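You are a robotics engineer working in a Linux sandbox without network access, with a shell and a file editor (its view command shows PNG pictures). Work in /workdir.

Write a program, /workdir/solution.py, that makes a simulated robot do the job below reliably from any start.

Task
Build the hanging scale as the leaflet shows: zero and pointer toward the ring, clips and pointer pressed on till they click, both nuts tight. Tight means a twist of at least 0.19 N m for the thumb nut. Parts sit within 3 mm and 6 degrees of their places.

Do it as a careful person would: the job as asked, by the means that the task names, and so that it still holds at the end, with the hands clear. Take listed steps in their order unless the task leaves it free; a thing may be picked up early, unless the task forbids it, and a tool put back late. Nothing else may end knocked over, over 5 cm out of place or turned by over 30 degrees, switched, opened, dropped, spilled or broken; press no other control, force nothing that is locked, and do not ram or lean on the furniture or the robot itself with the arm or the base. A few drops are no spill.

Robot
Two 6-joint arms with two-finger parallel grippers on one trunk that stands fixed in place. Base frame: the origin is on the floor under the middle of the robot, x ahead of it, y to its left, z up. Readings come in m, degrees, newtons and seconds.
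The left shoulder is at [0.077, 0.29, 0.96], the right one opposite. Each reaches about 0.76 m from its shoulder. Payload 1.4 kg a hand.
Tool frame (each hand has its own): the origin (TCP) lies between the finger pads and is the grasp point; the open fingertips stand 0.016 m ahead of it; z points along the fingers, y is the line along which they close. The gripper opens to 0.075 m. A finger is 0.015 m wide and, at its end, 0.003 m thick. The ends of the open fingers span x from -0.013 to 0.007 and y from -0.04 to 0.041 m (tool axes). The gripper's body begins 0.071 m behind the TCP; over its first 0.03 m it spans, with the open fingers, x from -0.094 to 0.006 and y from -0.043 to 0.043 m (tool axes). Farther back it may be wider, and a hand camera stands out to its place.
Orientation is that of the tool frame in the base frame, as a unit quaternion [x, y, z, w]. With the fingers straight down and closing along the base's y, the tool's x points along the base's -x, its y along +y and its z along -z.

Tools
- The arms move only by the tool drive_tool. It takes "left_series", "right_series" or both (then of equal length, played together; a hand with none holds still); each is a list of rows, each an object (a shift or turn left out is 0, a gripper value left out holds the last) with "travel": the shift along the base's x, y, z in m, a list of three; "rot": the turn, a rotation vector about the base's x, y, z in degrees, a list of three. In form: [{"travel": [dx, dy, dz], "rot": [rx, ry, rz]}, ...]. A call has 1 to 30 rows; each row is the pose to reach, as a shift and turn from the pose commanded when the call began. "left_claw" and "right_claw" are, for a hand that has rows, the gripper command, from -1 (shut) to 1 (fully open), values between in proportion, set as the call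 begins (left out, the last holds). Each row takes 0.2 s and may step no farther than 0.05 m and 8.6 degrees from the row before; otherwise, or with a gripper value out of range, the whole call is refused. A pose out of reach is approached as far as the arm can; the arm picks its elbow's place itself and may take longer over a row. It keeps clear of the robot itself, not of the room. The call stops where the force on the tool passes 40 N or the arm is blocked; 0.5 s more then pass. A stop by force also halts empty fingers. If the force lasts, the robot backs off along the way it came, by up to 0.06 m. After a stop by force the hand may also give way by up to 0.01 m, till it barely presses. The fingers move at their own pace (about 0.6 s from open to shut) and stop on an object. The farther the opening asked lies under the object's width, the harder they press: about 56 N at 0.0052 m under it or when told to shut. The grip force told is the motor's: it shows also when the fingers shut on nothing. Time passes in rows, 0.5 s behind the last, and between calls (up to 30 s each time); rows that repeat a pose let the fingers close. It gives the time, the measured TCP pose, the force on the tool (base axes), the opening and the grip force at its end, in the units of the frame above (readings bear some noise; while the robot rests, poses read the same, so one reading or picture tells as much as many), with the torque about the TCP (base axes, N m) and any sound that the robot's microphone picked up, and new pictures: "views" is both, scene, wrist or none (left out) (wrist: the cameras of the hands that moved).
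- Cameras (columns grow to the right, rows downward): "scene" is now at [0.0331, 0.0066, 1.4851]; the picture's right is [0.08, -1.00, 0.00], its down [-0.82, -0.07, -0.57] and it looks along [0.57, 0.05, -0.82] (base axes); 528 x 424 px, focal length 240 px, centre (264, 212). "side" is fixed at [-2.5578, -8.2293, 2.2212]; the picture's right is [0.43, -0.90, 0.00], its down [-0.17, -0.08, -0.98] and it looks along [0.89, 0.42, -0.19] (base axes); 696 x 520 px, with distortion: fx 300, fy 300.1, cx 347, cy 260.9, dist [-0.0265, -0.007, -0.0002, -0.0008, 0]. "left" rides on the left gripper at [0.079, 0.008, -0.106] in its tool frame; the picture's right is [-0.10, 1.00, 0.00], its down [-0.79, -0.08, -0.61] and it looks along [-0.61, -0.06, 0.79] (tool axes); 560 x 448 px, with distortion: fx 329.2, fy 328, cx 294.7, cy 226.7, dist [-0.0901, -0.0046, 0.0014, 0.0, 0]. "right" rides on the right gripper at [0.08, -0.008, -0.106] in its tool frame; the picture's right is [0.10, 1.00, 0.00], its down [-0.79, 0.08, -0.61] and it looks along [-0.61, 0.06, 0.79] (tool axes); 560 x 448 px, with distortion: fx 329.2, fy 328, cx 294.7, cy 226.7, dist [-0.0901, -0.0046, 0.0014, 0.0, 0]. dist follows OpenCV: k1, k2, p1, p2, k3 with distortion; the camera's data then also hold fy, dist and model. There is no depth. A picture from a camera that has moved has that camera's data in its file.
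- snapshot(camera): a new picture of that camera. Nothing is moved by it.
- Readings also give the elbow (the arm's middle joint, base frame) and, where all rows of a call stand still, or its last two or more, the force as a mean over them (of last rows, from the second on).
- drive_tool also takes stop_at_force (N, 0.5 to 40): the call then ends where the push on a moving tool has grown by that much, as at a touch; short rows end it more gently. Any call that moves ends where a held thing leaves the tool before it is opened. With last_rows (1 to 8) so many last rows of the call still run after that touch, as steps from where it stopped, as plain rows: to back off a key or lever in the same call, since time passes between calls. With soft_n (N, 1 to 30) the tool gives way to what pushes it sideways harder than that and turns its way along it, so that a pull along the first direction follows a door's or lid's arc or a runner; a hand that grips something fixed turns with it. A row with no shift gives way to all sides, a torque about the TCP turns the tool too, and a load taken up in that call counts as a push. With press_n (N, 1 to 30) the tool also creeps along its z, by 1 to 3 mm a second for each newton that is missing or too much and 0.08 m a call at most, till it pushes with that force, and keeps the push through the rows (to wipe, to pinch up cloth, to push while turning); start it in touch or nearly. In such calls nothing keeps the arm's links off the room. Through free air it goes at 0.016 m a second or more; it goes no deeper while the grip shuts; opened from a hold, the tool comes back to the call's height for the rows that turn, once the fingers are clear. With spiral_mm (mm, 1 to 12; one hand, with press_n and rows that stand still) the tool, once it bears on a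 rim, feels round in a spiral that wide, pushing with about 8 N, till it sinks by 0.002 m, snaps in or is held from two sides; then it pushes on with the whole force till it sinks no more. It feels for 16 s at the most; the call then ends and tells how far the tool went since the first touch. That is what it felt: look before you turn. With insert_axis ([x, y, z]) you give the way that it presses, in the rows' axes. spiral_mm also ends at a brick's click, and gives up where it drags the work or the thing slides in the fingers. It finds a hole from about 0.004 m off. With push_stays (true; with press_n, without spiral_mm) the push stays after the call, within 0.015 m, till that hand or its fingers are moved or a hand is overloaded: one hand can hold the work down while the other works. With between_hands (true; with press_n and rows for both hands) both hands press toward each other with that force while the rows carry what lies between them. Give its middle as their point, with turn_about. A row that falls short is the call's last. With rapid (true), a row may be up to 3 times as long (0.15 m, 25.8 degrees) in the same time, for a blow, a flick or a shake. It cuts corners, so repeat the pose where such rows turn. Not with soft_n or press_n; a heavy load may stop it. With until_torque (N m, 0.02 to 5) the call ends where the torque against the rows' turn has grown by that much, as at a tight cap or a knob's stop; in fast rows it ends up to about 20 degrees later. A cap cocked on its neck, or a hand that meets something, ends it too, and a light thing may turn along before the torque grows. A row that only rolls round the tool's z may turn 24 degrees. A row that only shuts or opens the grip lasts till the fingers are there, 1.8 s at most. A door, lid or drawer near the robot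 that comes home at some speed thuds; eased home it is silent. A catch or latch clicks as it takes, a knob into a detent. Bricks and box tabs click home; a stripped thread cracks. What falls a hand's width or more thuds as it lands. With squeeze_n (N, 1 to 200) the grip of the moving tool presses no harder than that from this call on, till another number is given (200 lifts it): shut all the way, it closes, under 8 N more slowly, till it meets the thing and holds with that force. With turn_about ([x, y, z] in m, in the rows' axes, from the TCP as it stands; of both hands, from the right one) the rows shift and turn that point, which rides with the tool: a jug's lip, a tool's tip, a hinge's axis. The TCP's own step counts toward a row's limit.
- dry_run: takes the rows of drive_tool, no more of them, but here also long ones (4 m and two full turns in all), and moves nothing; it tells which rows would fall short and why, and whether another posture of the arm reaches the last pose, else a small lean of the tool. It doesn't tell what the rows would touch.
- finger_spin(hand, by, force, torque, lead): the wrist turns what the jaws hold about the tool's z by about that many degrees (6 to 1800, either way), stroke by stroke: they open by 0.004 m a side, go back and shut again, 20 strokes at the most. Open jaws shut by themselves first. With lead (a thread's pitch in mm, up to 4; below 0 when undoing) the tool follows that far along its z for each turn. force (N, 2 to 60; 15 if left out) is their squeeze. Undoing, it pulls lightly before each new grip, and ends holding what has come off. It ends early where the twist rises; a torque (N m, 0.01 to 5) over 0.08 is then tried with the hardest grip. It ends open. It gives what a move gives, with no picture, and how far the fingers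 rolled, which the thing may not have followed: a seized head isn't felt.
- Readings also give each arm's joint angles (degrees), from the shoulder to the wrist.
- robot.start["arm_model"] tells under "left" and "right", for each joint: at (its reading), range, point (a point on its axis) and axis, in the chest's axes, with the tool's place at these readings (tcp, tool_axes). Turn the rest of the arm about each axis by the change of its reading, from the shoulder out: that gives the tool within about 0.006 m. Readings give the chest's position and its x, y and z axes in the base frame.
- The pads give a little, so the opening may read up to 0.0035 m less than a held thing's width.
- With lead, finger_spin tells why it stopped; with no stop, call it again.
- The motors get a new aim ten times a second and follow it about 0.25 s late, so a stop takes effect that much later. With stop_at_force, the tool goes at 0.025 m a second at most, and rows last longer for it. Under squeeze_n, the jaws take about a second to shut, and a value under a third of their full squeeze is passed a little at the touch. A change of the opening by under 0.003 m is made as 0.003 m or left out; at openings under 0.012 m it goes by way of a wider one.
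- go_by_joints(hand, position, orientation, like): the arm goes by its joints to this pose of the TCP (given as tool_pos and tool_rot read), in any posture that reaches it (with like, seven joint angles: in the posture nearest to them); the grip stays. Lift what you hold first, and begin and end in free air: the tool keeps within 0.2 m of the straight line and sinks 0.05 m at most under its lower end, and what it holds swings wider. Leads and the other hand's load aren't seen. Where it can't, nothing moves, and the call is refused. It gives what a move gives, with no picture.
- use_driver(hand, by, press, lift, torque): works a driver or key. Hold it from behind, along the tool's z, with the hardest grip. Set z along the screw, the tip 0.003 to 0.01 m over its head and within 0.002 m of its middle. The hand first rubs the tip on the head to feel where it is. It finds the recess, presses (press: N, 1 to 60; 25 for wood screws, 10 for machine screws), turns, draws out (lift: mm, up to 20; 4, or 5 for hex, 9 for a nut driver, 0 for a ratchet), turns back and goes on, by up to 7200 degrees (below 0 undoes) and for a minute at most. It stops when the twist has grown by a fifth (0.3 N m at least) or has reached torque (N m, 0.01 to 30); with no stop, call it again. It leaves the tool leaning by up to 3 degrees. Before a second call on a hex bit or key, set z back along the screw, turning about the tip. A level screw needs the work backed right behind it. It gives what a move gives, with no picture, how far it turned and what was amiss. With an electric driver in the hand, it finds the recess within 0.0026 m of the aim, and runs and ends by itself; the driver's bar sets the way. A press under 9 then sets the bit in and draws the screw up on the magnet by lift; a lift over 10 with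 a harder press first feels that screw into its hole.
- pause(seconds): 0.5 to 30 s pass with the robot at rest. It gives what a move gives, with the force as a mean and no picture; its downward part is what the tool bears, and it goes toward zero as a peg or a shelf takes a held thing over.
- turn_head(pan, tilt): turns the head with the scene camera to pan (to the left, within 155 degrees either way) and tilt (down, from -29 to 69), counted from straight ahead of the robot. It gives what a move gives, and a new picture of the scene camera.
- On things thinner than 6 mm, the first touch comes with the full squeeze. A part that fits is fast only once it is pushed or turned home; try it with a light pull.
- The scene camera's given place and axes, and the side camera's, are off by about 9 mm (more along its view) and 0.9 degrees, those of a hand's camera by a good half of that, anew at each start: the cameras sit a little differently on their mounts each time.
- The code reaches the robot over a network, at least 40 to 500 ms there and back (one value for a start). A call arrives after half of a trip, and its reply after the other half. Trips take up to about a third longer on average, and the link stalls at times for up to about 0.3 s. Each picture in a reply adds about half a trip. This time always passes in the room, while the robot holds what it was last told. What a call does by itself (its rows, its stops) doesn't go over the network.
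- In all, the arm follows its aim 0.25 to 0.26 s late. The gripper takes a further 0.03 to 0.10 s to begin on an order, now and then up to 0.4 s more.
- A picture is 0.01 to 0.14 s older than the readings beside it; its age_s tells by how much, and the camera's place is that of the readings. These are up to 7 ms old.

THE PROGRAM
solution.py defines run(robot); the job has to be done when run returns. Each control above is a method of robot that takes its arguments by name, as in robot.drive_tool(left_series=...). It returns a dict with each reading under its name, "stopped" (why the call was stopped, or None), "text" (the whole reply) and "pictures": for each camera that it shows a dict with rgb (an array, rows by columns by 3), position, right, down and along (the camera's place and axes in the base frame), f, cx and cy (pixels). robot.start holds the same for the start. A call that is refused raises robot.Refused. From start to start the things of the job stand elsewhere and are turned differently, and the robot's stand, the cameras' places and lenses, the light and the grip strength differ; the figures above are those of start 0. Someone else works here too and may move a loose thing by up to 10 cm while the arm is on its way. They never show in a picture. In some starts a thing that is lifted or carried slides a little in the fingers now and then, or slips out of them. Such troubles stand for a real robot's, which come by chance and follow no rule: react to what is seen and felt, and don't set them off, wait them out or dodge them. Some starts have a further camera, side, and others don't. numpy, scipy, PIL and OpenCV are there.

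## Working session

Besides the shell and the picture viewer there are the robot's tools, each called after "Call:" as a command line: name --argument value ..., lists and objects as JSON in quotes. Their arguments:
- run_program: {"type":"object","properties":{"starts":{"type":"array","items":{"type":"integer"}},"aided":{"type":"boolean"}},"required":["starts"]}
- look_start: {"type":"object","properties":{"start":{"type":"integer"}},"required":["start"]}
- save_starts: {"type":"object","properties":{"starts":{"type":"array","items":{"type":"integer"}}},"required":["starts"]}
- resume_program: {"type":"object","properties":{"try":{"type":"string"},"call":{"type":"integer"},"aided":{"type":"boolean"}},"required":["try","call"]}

Start 0 reads:
clock: 0.0
left_tool_pos: [0.304, 0.1377, 1.0205]
left_tool_rot: [0.002, 1.0, -0.004, 0.001]
left_ft_force: [-0.8, -0.1, 0.9]
left_wrist_torque: [0.0, -0.01, -0.03]
left_grip_width: 0.075
left_finger_force: 0.0
left_joint angles: [29.3, 13.4, 0.0, 80.3, 86.0, 89.6, 29.1]
left_elbow: [0.1309, 0.2599, 1.2171]
right_tool_pos: [0.3076, -0.1292, 0.983]
right_tool_rot: [-0.003, 1.0, 0.004, 0.0]
right_ft_force: [0.0, -0.5, 0.3]
right_wrist_torque: [-0.03, 0.01, -0.03]
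right_grip_width: 0.075
right_finger_force: 0.0
right_joint angles: [30.2, 14.2, 0.0, 87.9, 77.6, 89.6, 29.9]
right_elbow: [0.1331, -0.2569, 1.2161]
chest position: [0.0001, 0.0001, 0.96]
chest axes: [[1.0, 0.0004, 0.0], [-0.0004, 1.0, 0.0], [0.0, 0.0, 1.0]]
head pan, tilt: [4.8, 55.0]
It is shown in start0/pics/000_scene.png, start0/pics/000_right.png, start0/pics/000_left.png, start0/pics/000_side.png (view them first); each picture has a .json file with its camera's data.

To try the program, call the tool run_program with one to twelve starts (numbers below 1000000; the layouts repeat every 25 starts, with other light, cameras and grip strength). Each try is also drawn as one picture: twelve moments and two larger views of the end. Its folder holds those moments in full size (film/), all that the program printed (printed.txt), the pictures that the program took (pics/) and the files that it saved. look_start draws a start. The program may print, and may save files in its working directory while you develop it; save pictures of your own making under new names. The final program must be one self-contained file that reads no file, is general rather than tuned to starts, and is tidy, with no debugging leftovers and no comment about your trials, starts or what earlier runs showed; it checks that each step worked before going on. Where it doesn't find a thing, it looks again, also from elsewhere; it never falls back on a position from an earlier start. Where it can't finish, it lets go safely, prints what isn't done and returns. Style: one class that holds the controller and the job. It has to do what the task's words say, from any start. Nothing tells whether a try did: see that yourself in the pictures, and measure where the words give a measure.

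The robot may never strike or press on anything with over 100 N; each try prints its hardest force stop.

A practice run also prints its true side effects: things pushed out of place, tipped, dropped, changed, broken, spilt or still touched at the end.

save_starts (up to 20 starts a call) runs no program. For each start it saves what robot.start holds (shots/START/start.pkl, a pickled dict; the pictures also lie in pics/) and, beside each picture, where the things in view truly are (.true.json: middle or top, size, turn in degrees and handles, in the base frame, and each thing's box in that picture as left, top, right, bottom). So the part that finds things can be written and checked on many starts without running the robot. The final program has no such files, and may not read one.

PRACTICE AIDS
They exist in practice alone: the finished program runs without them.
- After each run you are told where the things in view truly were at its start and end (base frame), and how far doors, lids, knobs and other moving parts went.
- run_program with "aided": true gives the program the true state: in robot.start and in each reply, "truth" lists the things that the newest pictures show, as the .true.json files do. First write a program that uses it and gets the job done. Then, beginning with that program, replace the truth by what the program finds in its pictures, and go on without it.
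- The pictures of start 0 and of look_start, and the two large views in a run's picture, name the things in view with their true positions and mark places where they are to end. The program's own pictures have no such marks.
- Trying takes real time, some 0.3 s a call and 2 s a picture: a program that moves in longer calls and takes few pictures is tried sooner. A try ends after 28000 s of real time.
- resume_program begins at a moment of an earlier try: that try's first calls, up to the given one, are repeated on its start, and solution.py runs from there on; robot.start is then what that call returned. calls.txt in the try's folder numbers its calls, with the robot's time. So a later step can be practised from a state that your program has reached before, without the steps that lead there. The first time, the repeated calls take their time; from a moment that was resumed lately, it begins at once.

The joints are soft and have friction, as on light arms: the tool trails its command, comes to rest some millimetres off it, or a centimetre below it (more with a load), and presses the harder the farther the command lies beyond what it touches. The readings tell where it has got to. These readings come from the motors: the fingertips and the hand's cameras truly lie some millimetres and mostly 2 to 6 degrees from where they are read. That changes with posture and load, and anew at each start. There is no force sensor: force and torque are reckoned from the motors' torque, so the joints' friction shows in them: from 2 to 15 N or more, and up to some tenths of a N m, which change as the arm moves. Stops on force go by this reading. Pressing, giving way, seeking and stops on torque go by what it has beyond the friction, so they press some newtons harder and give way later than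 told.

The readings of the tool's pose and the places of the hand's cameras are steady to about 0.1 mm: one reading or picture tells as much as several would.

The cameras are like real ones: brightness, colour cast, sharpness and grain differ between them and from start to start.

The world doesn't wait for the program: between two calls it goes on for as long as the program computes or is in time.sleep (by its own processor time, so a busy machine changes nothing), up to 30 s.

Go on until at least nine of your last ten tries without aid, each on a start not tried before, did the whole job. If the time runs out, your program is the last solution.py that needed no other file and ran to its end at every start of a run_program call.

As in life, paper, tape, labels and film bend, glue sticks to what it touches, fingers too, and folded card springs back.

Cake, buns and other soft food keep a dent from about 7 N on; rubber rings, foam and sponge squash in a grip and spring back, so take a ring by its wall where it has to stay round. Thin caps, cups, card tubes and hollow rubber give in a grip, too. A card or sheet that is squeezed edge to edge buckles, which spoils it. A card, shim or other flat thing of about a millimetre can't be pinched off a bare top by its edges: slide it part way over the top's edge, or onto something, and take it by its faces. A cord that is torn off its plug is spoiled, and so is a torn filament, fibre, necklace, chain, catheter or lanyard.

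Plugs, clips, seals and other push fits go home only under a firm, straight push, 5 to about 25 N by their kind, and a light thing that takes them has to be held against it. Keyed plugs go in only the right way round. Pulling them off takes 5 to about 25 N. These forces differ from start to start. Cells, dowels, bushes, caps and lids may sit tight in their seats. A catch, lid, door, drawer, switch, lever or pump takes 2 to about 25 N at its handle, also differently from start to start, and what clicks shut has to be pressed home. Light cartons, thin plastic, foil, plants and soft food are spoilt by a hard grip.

```bash
cd /workdir; ls -laR . | head -50; for f in start0/pics/*.json; do echo $f; cat $f; echo; done; nproc; free -g; python3 -c "import cv2, scipy, numpy; print(cv2.__version__, scipy.__version__, numpy.__version__)"
```

```text
.:
total 16
drwxr-xr-x  4 agent agent 4096 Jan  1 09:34 .
drwxr-xr-x 22 root  root  4096 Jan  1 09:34 ..
drwxr-xr-x  2 agent agent 4096 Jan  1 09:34 pics
drwxr-xr-x  3 agent agent 4096 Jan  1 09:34 start0

./pics:
total 8
drwxr-xr-x 2 agent agent 4096 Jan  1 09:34 .
drwxr-xr-x 4 agent agent 4096 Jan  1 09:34 ..

./start0:
total 12
drwxr-xr-x 3 agent agent 4096 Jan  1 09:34 .
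drwxr-xr-x 4 agent agent 4096 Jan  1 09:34 ..
drwxr-xr-x 2 agent agent 4096 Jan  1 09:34 pics

./start0/pics:
total 1580
drwxr-xr-x 2 agent agent   4096 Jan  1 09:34 .
drwxr-xr-x 3 agent agent   4096 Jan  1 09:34 ..
-rw-r--r-- 1 agent agent    275 Jan  1  1970 000_left.json
-rw-r--r-- 1 agent agent 304269 Jan  1  1970 000_left.png
-rw-r--r-- 1 agent agent    275 Jan  1  1970 000_right.json
-rw-r--r-- 1 agent agent 290477 Jan  1  1970 000_right.png
-rw-r--r-- 1 agent agent    198 Jan  1  1970 000_scene.json
-rw-r--r-- 1 agent agent 379224 Jan  1  1970 000_scene.png
-rw-r--r-- 1 agent agent    279 Jan  1  1970 000_side.json
-rw-r--r-- 1 agent agent 612362 Jan  1  1970 000_side.png
start0/pics/000_left.json
{"position": [0.2249, 0.1459, 1.1265], "right": [0.0998, 0.995, -0.0084], "down": [0.7863, -0.0738, 0.6135], "along": [0.6099, -0.0679, -0.7897], "f": 329.2, "cx": 294.7, "cy": 226.7, "fy": 328.0, "dist": [-0.0901, -0.0046, 0.0014, 0.0, 0], "model": "radial", "age_s": 0.039}
start0/pics/000_right.json
{"position": [0.2284, -0.1389, 1.0893], "right": [-0.1033, 0.9946, 0.0086], "down": [0.7861, 0.0764, 0.6134], "along": [0.6095, 0.0702, -0.7896], "f": 329.2, "cx": 294.7, "cy": 226.7, "fy": 328.0, "dist": [-0.0901, -0.0046, 0.0014, 0.0, 0], "model": "radial", "age_s": 0.042}
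start0/pics/000_scene.json
{"position": [0.0331, 0.0066, 1.4851], "right": [0.0836, -0.9965, 0.0], "down": [-0.8164, -0.0685, -0.5734], "along": [0.5714, 0.0479, -0.8193], "f": 240.2, "cx": 264.0, "cy": 212.0, "age_s": 0.044}
start0/pics/000_side.json
{"position": [-2.5578, -8.2293, 2.2212], "right": [0.4269, -0.9043, 0.0], "down": [-0.1737, -0.082, -0.9814], "along": [0.8875, 0.4189, -0.1921], "f": 300.0, "cx": 347.0, "cy": 260.9, "fy": 300.1, "dist": [-0.0265, -0.007, -0.0002, -0.0008, 0], "model": "radial", "age_s": 0.112}
2
               total        used        free      shared  buff/cache   available
Mem:               3           0           3           0           0           3
Swap:              0           0           0
4.12.0 1.16.1 2.3.5
```

View /workdir/start0/pics/000_scene.png

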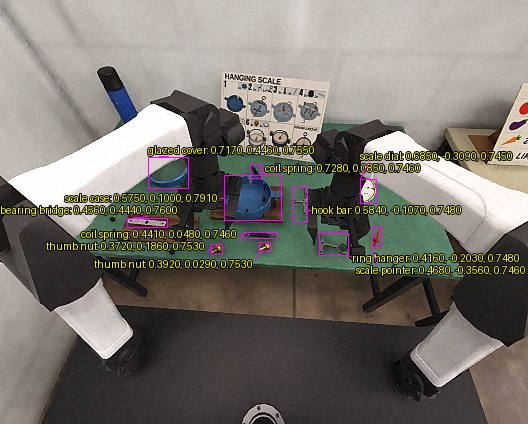

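View /workdir/start0/pics/000_right.png

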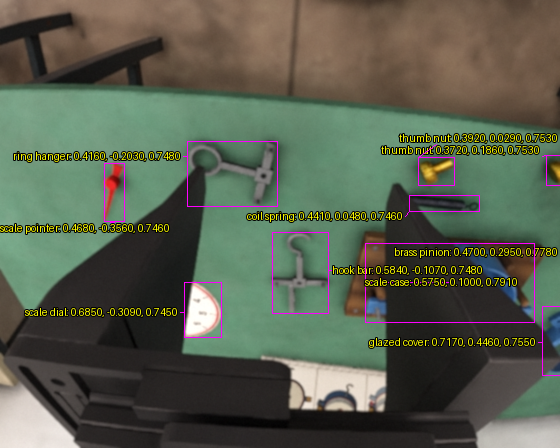

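View /workdir/start0/pics/000_left.png

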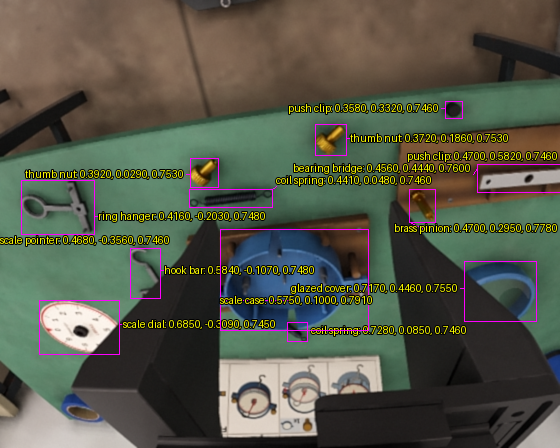

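View /workdir/start0/pics/000_side.png

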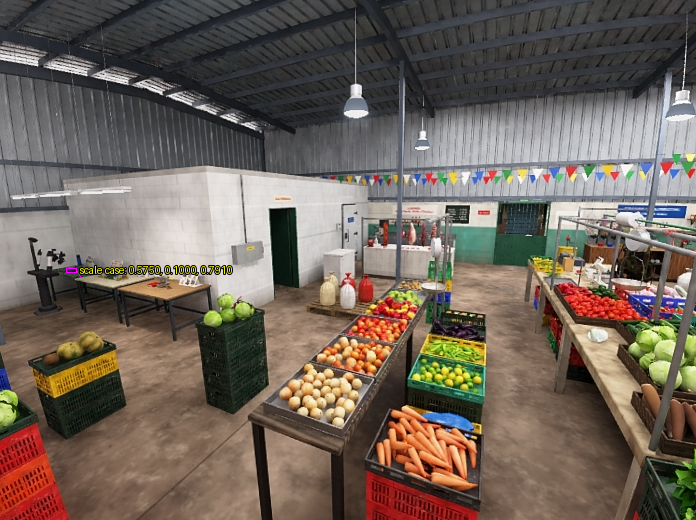

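Call:
save_starts --starts '[0,1,2,3,4,5,6,7,8,9,10,11]'

```text
shots/0: start.pkl, pics/000_scene.true.json, pics/000_right.true.json, pics/000_left.true.json, pics/000_side.true.json
shots/1: start.pkl, pics/000_scene.true.json, pics/000_right.true.json, pics/000_left.true.json, pics/000_side.true.json
shots/2: start.pkl, pics/000_scene.true.json, pics/000_right.true.json, pics/000_left.true.json, pics/000_side.true.json
shots/3: start.pkl, pics/000_scene.true.json, pics/000_right.true.json, pics/000_left.true.json
shots/4: start.pkl, pics/000_scene.true.json, pics/000_right.true.json, pics/000_left.true.json, pics/000_side.true.json
shots/5: start.pkl, pics/000_scene.true.json, pics/000_right.true.json, pics/000_left.true.json
shots/6: start.pkl, pics/000_scene.true.json, pics/000_right.true.json, pics/000_left.true.json, pics/000_side.true.json
shots/7: start.pkl, pics/000_scene.true.json, pics/000_right.true.json, pics/000_left.true.json
shots/8: start.pkl, pics/000_scene.true.json, pics/000_right.true.json, pics/000_left.true.json, pics/000_side.true.json
shots/9: start.pkl, pics/000_scene.true.json, pics/000_right.true.json, pics/000_left.true.json
shots/10: start.pkl, pics/000_scene.true.json, pics/000_right.true.json, pics/000_left.true.json
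shots/11: start.pkl, pics/000_scene.true.json, pics/000_right.true.json, pics/000_left.true.json
```

```bash
cd /workdir; ls -R shots/0; cat shots/0/pics/000_scene.true.json; echo; cat shots/0/pics/000_left.true.json; echo; python3 -c "
import pickle, pprint
d=pickle.load(open('shots/0/start.pkl','rb'))
for k,v in d.items():
    if k=='pictures':
        for c,p in v.items(): print(c,{a:(b if a!='rgb' else b.shape) for a,b in p.items()})
    else: print(k, v)
"
```

```text
shots/0:
pics
start.pkl

shots/0/pics:
000_left.json
000_left.png
000_left.true.json
000_right.json
000_right.png
000_right.true.json
000_scene.json
000_scene.png
000_scene.true.json
000_side.json
000_side.png
000_side.true.json
{"time_s": 0.0, "things": [{"name": "ring hanger", "centre": [0.416, -0.203, 0.748], "size": [0.082, 0.099, 0.018], "yaw": 169.0, "tilt": 0, "foot_top_z": [0.739, 0.757], "box": [319, 233, 348, 255]}, {"name": "hook bar", "centre": [0.584, -0.107, 0.748], "size": [0.082, 0.161, 0.017], "yaw": -85.0, "tilt": 0, "foot_top_z": [0.74, 0.757], "box": [293, 187, 307, 222]}, {"name": "coil spring", "centre": [0.441, 0.048, 0.746], "size": [0.013, 0.111, 0.013], "yaw": -1.0, "tilt": 0, "foot_top_z": [0.74, 0.753], "box": [243, 232, 276, 238]}, {"name": "coil spring", "centre": [0.728, 0.085, 0.746], "size": [0.013, 0.111, 0.013], "yaw": 120.0, "tilt": 0, "foot_top_z": [0.74, 0.753], "box": [250, 164, 261, 178]}, {"name": "brass pinion", "centre": [0.47, 0.295, 0.778], "size": [0.015, 0.015, 0.06], "yaw": -90.0, "tilt": 0, "foot_top_z": [0.748, 0.808]}, {"name": "bearing bridge", "centre": [0.456, 0.444, 0.76], "size": [0.136, 0.02, 0.006], "yaw": -92.0, "tilt": 0, "foot_top_z": [0.757, 0.763], "box": [127, 218, 167, 227]}, {"name": "scale dial", "centre": [0.685, -0.309, 0.745], "size":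 [0.161, 0.161, 0.011], "yaw": 174.0, "tilt": 0, "foot_top_z": [0.74, 0.751], "box": [360, 179, 376, 203]}, {"name": "glazed cover", "centre": [0.717, 0.446, 0.755], "size": [0.238, 0.172, 0.03], "yaw": 55.0, "tilt": 0, "foot_top_z": [0.74, 0.77], "box": [148, 157, 188, 188]}, {"name": "scale pointer", "centre": [0.468, -0.356, 0.746], "size": [0.016, 0.092, 0.012], "yaw": -115.0, "tilt": 0, "foot_top_z": [0.74, 0.752], "box": [372, 226, 381, 247]}, {"name": "push clip", "centre": [0.358, 0.332, 0.746], "size": [0.016, 0.016, 0.012], "yaw": -82.0, "tilt": 0, "foot_top_z": [0.74, 0.752]}, {"name": "thumb nut", "centre": [0.372, 0.186, 0.753], "size": [0.026, 0.026, 0.033], "yaw": 129.0, "tilt": 90, "foot_top_z": [0.74, 0.766], "box": [211, 244, 222, 254]}, {"name": "push clip", "centre": [0.47, 0.582, 0.746], "size": [0.016, 0.016, 0.012], "yaw": -164.0, "tilt": 0, "foot_top_z": [0.74, 0.752]}, {"name": "thumb nut", "centre": [0.392, 0.029, 0.753], "size": [0.026, 0.026, 0.033], "yaw": 124.0, "tilt": 90, "foot_top_z": [0.74, 0.766], "box": [259, 242, 270, 251]}, {"name": "scale case", "centre": [0.575, 0.1, 0.791], "size": [0.236, 0.171, 0.066], "yaw": -90.0, "tilt": 0, "foot_top_z": [0.758, 0.824], "box": [224, 175, 281, 220]}]}
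{"time_s": 0.0, "things": [{"name": "ring hanger", "centre": [0.416, -0.203, 0.748], "size": [0.082, 0.099, 0.018], "yaw": 169.0, "tilt": 0, "foot_top_z": [0.739, 0.757], "box": [21, 180, 94, 234]}, {"name": "hook bar", "centre": [0.584, -0.107, 0.748], "size": [0.082, 0.161, 0.017], "yaw": -85.0, "tilt": 0, "foot_top_z": [0.74, 0.757], "box": [130, 248, 160, 298]}, {"name": "coil spring", "centre": [0.441, 0.048, 0.746], "size": [0.013, 0.111, 0.013], "yaw": -1.0, "tilt": 0, "foot_top_z": [0.74, 0.753], "box": [189, 189, 272, 207]}, {"name": "coil spring", "centre": [0.728, 0.085, 0.746], "size": [0.013, 0.111, 0.013], "yaw": 120.0, "tilt": 0, "foot_top_z": [0.74, 0.753], "box": [287, 322, 307, 341]}, {"name": "brass pinion", "centre": [0.47, 0.295, 0.778], "size": [0.015, 0.015, 0.06], "yaw": -90.0, "tilt": 0, "foot_top_z": [0.748, 0.808], "box": [409, 189, 435, 222]}, {"name": "bearing bridge", "centre": [0.456, 0.444, 0.76], "size": [0.136, 0.02, 0.006], "yaw": -92.0, "tilt": 0, "foot_top_z": [0.757, 0.763], "box": [477, 164, 576, 192]}, {"name": "scale dial", "centre": [0.685, -0.309, 0.745], "size": [0.161, 0.161, 0.011], "yaw": 174.0, "tilt": 0, "foot_top_z": [0.74, 0.751], "box": [39, 300, 119, 354]}, {"name": "glazed cover", "centre": [0.717, 0.446, 0.755], "size": [0.238, 0.172, 0.03], "yaw": 55.0, "tilt": 0, "foot_top_z": [0.74, 0.77], "box": [464, 261, 536, 321]}, {"name": "scale pointer", "centre": [0.468, -0.356, 0.746], "size": [0.016, 0.092, 0.012], "yaw": -115.0, "tilt": 0, "foot_top_z": [0.74, 0.752], "box": [-19, 222, -1, 267]}, {"name": "push clip", "centre": [0.358, 0.332, 0.746], "size": [0.016, 0.016, 0.012], "yaw": -82.0, "tilt": 0, "foot_top_z": [0.74, 0.752], "box": [445, 101, 462, 118]}, {"name": "thumb nut", "centre": [0.372, 0.186, 0.753], "size":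 [0.026, 0.026, 0.033], "yaw": 129.0, "tilt": 90, "foot_top_z": [0.74, 0.766], "box": [315, 124, 346, 155]}, {"name": "push clip", "centre": [0.47, 0.582, 0.746], "size": [0.016, 0.016, 0.012], "yaw": -164.0, "tilt": 0, "foot_top_z": [0.74, 0.752], "box": [595, 165, 609, 179]}, {"name": "thumb nut", "centre": [0.392, 0.029, 0.753], "size": [0.026, 0.026, 0.033], "yaw": 124.0, "tilt": 90, "foot_top_z": [0.74, 0.766], "box": [190, 158, 218, 187]}, {"name": "scale case", "centre": [0.575, 0.1, 0.791], "size": [0.236, 0.171, 0.066], "yaw": -90.0, "tilt": 0, "foot_top_z": [0.758, 0.824], "box": [220, 229, 368, 330]}]}
stopped None
text clock: 0.0
left_tool_pos: [0.304, 0.1377, 1.0205]
left_tool_rot: [0.002, 1.0, -0.004, 0.001]
left_ft_force: [-0.8, -0.1, 0.9]
left_wrist_torque: [0.0, -0.01, -0.03]
left_grip_width: 0.075
left_finger_force: 0.0
left_joint angles: [29.3, 13.4, 0.0, 80.3, 86.0, 89.6, 29.1]
left_elbow: [0.1309, 0.2599, 1.2171]
right_tool_pos: [0.3076, -0.1292, 0.983]
right_tool_rot: [-0.003, 1.0, 0.004, 0.0]
right_ft_force: [0.0, -0.5, 0.3]
right_wrist_torque: [-0.03, 0.01, -0.03]
right_grip_width: 0.075
right_finger_force: 0.0
right_joint angles: [30.2, 14.2, 0.0, 87.9, 77.6, 89.6, 29.9]
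right_elbow: [0.1331, -0.2569, 1.2161]
chest position: [0.0001, 0.0001, 0.96]
chest axes: [[1.0, 0.0004, 0.0], [-0.0004, 1.0, 0.0], [0.0, 0.0, 1.0]]
head pan, tilt: [4.8, 55.0]
clock 0.0
left_tool_pos [0.304, 0.1377, 1.0205]
left_tool_rot [0.002, 1.0, -0.004, 0.001]
left_ft_force [-0.8, -0.1, 0.9]
left_wrist_torque [0.0, -0.01, -0.03]
left_grip_width 0.075
left_finger_force 0.0
left_joint angles [29.3, 13.4, 0.0, 80.3, 86.0, 89.6, 29.1]
left_elbow [0.1309, 0.2599, 1.2171]
right_tool_pos [0.3076, -0.1292, 0.983]
right_tool_rot [-0.003, 1.0, 0.004, 0.0]
right_ft_force [0.0, -0.5, 0.3]
right_wrist_torque [-0.03, 0.01, -0.03]
right_grip_width 0.075
right_finger_force 0.0
right_joint angles [30.2, 14.2, 0.0, 87.9, 77.6, 89.6, 29.9]
right_elbow [0.1331, -0.2569, 1.2161]
chest position [0.0001, 0.0001, 0.96]
chest axes [[1.0, 0.0004, 0.0], [-0.0004, 1.0, 0.0], [0.0, 0.0, 1.0]]
head pan, tilt [4.8, 55.0]
scene {'position': array([0.0331, 0.0066, 1.4851]), 'right': array([ 0.0836, -0.9965,  0.    ]), 'down': array([-0.8164, -0.0685, -0.5734]), 'along': array([ 0.5714,  0.0479, -0.8193]), 'f': 240.2, 'cx': 264.0, 'cy': 212.0, 'age_s': 0.044, 'rgb': (424, 528, 3)}
right {'position': array([ 0.2284, -0.1389,  1.0893]), 'right': array([-0.1033,  0.9946,  0.0086]), 'down': array([0.7861, 0.0764, 0.6134]), 'along': array([ 0.6095,  0.0702, -0.7896]), 'f': 329.2, 'cx': 294.7, 'cy': 226.7, 'fy': 328.0, 'dist': array([-0.0901, -0.0046,  0.0014,  0.    ,  0.    ]), 'model': 'radial', 'age_s': 0.042, 'rgb': (448, 560, 3)}
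left {'position': array([0.2249, 0.1459, 1.1265]), 'right': array([ 0.0998,  0.995 , -0.0084]), 'down': array([ 0.7863, -0.0738,  0.6135]), 'along': array([ 0.6099, -0.0679, -0.7897]), 'f': 329.2, 'cx': 294.7, 'cy': 226.7, 'fy': 328.0, 'dist': array([-0.0901, -0.0046,  0.0014,  0.    ,  0.    ]), 'model': 'radial', 'age_s': 0.039, 'rgb': (448, 560, 3)}
side {'position': array([-2.5578, -8.2293,  2.2212]), 'right': array([ 0.4269, -0.9043,  0.    ]), 'down': array([-0.1737, -0.082 , -0.9814]), 'along': array([ 0.8875,  0.4189, -0.1921]), 'f': 300.0, 'cx': 347.0, 'cy': 260.9, 'fy': 300.1, 'dist': array([-0.0265, -0.007 , -0.0002, -0.0008,  0.    ]), 'model': 'radial', 'age_s': 0.112, 'rgb': (520, 696, 3)}
arm_model {'left': {'at': [29.26, 13.4, 0.0, 80.32, 86.0, 89.62, 29.05], 'range': [[-148.0, 173.0], [-88.0, 118.0], [0.0, 0.0], [2.0, 175.0], [-88.0, 88.0], [2.0, 178.0], [-118.0, 118.0]], 'point': [[0.06, 0.3, -0.0409], [0.0774, 0.2902, 0.0], [0.0774, 0.2902, 0.0], [0.1308, 0.2603, 0.2568], [0.3475, 0.1389, 0.3008], [0.3823, 0.1195, 0.227], [0.3478, 0.1385, 0.1915]], 'axis': [[0.0, 0.0, -1.0], [0.4887, 0.8724, 0.0], [0.0, 0.0, 0.0], [0.4887, 0.8724, 0.0], [0.4887, 0.8724, 0.0], [0.8724, -0.4887, 0.0048], [-0.001, 0.0081, 1.0]], 'slides': [False, False, False, False, False, False, False], 'tcp': [0.304, 0.1376, 0.0605], 'tool_axes': [[-1.0, 0.0036, -0.001], [0.0036, 1.0, -0.0081], [0.001, -0.0081, -1.0]]}, 'right': {'at': [30.15, 14.17, 0.0, 87.91, 77.64, 89.57, 29.89], 'range': [[-148.0, 173.0], [-88.0, 118.0], [0.0, 0.0], [2.0, 175.0], [-88.0, 88.0], [2.0, 178.0], [-118.0, 118.0]], 'point': [[0.06, -0.3, -0.0409], [0.0773, -0.2899, 0.0], [0.0773, -0.2899, 0.0], [0.1332, -0.2575, 0.256], [0.3512, -0.1308, 0.2634], [0.3857, -0.1108, 0.1896], [0.3515, -0.1304, 0.1541]], 'axis':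 [[0.0, 0.0, 1.0], [-0.5023, 0.8647, 0.0], [0.0, 0.0, 0.0], [-0.5023, 0.8647, 0.0], [-0.5023, 0.8647, 0.0], [-0.8647, -0.5023, -0.005], [0.0006, 0.0089, -1.0]], 'slides': [False, False, False, False, False, False, False], 'tcp': [0.3076, -0.1294, 0.0231], 'tool_axes': [[-1.0, -0.0046, -0.0006], [-0.0046, 1.0, 0.0089], [0.0006, 0.0089, -1.0]]}}
```

Call:
save_starts --starts '[12,13,14,15,16,17,18,19,20,21,22,23,24]'

```text
shots/12: start.pkl, pics/000_scene.true.json, pics/000_right.true.json, pics/000_left.true.json, pics/000_side.true.json
shots/13: start.pkl, pics/000_scene.true.json, pics/000_right.true.json, pics/000_left.true.json
shots/14: start.pkl, pics/000_scene.true.json, pics/000_right.true.json, pics/000_left.true.json
shots/15: start.pkl, pics/000_scene.true.json, pics/000_right.true.json, pics/000_left.true.json
shots/16: start.pkl, pics/000_scene.true.json, pics/000_right.true.json, pics/000_left.true.json
shots/17: start.pkl, pics/000_scene.true.json, pics/000_right.true.json, pics/000_left.true.json
shots/18: start.pkl, pics/000_scene.true.json, pics/000_right.true.json, pics/000_left.true.json, pics/000_side.true.json
shots/19: start.pkl, pics/000_scene.true.json, pics/000_right.true.json, pics/000_left.true.json
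shots/20: start.pkl, pics/000_scene.true.json, pics/000_right.true.json, pics/000_left.true.json
shots/21: start.pkl, pics/000_scene.true.json, pics/000_right.true.json, pics/000_left.true.json, pics/000_side.true.json
shots/22: start.pkl, pics/000_scene.true.json, pics/000_right.true.json, pics/000_left.true.json
shots/23: start.pkl, pics/000_scene.true.json, pics/000_right.true.json, pics/000_left.true.json, pics/000_side.true.json
shots/24: start.pkl, pics/000_scene.true.json, pics/000_right.true.json, pics/000_left.true.json
```

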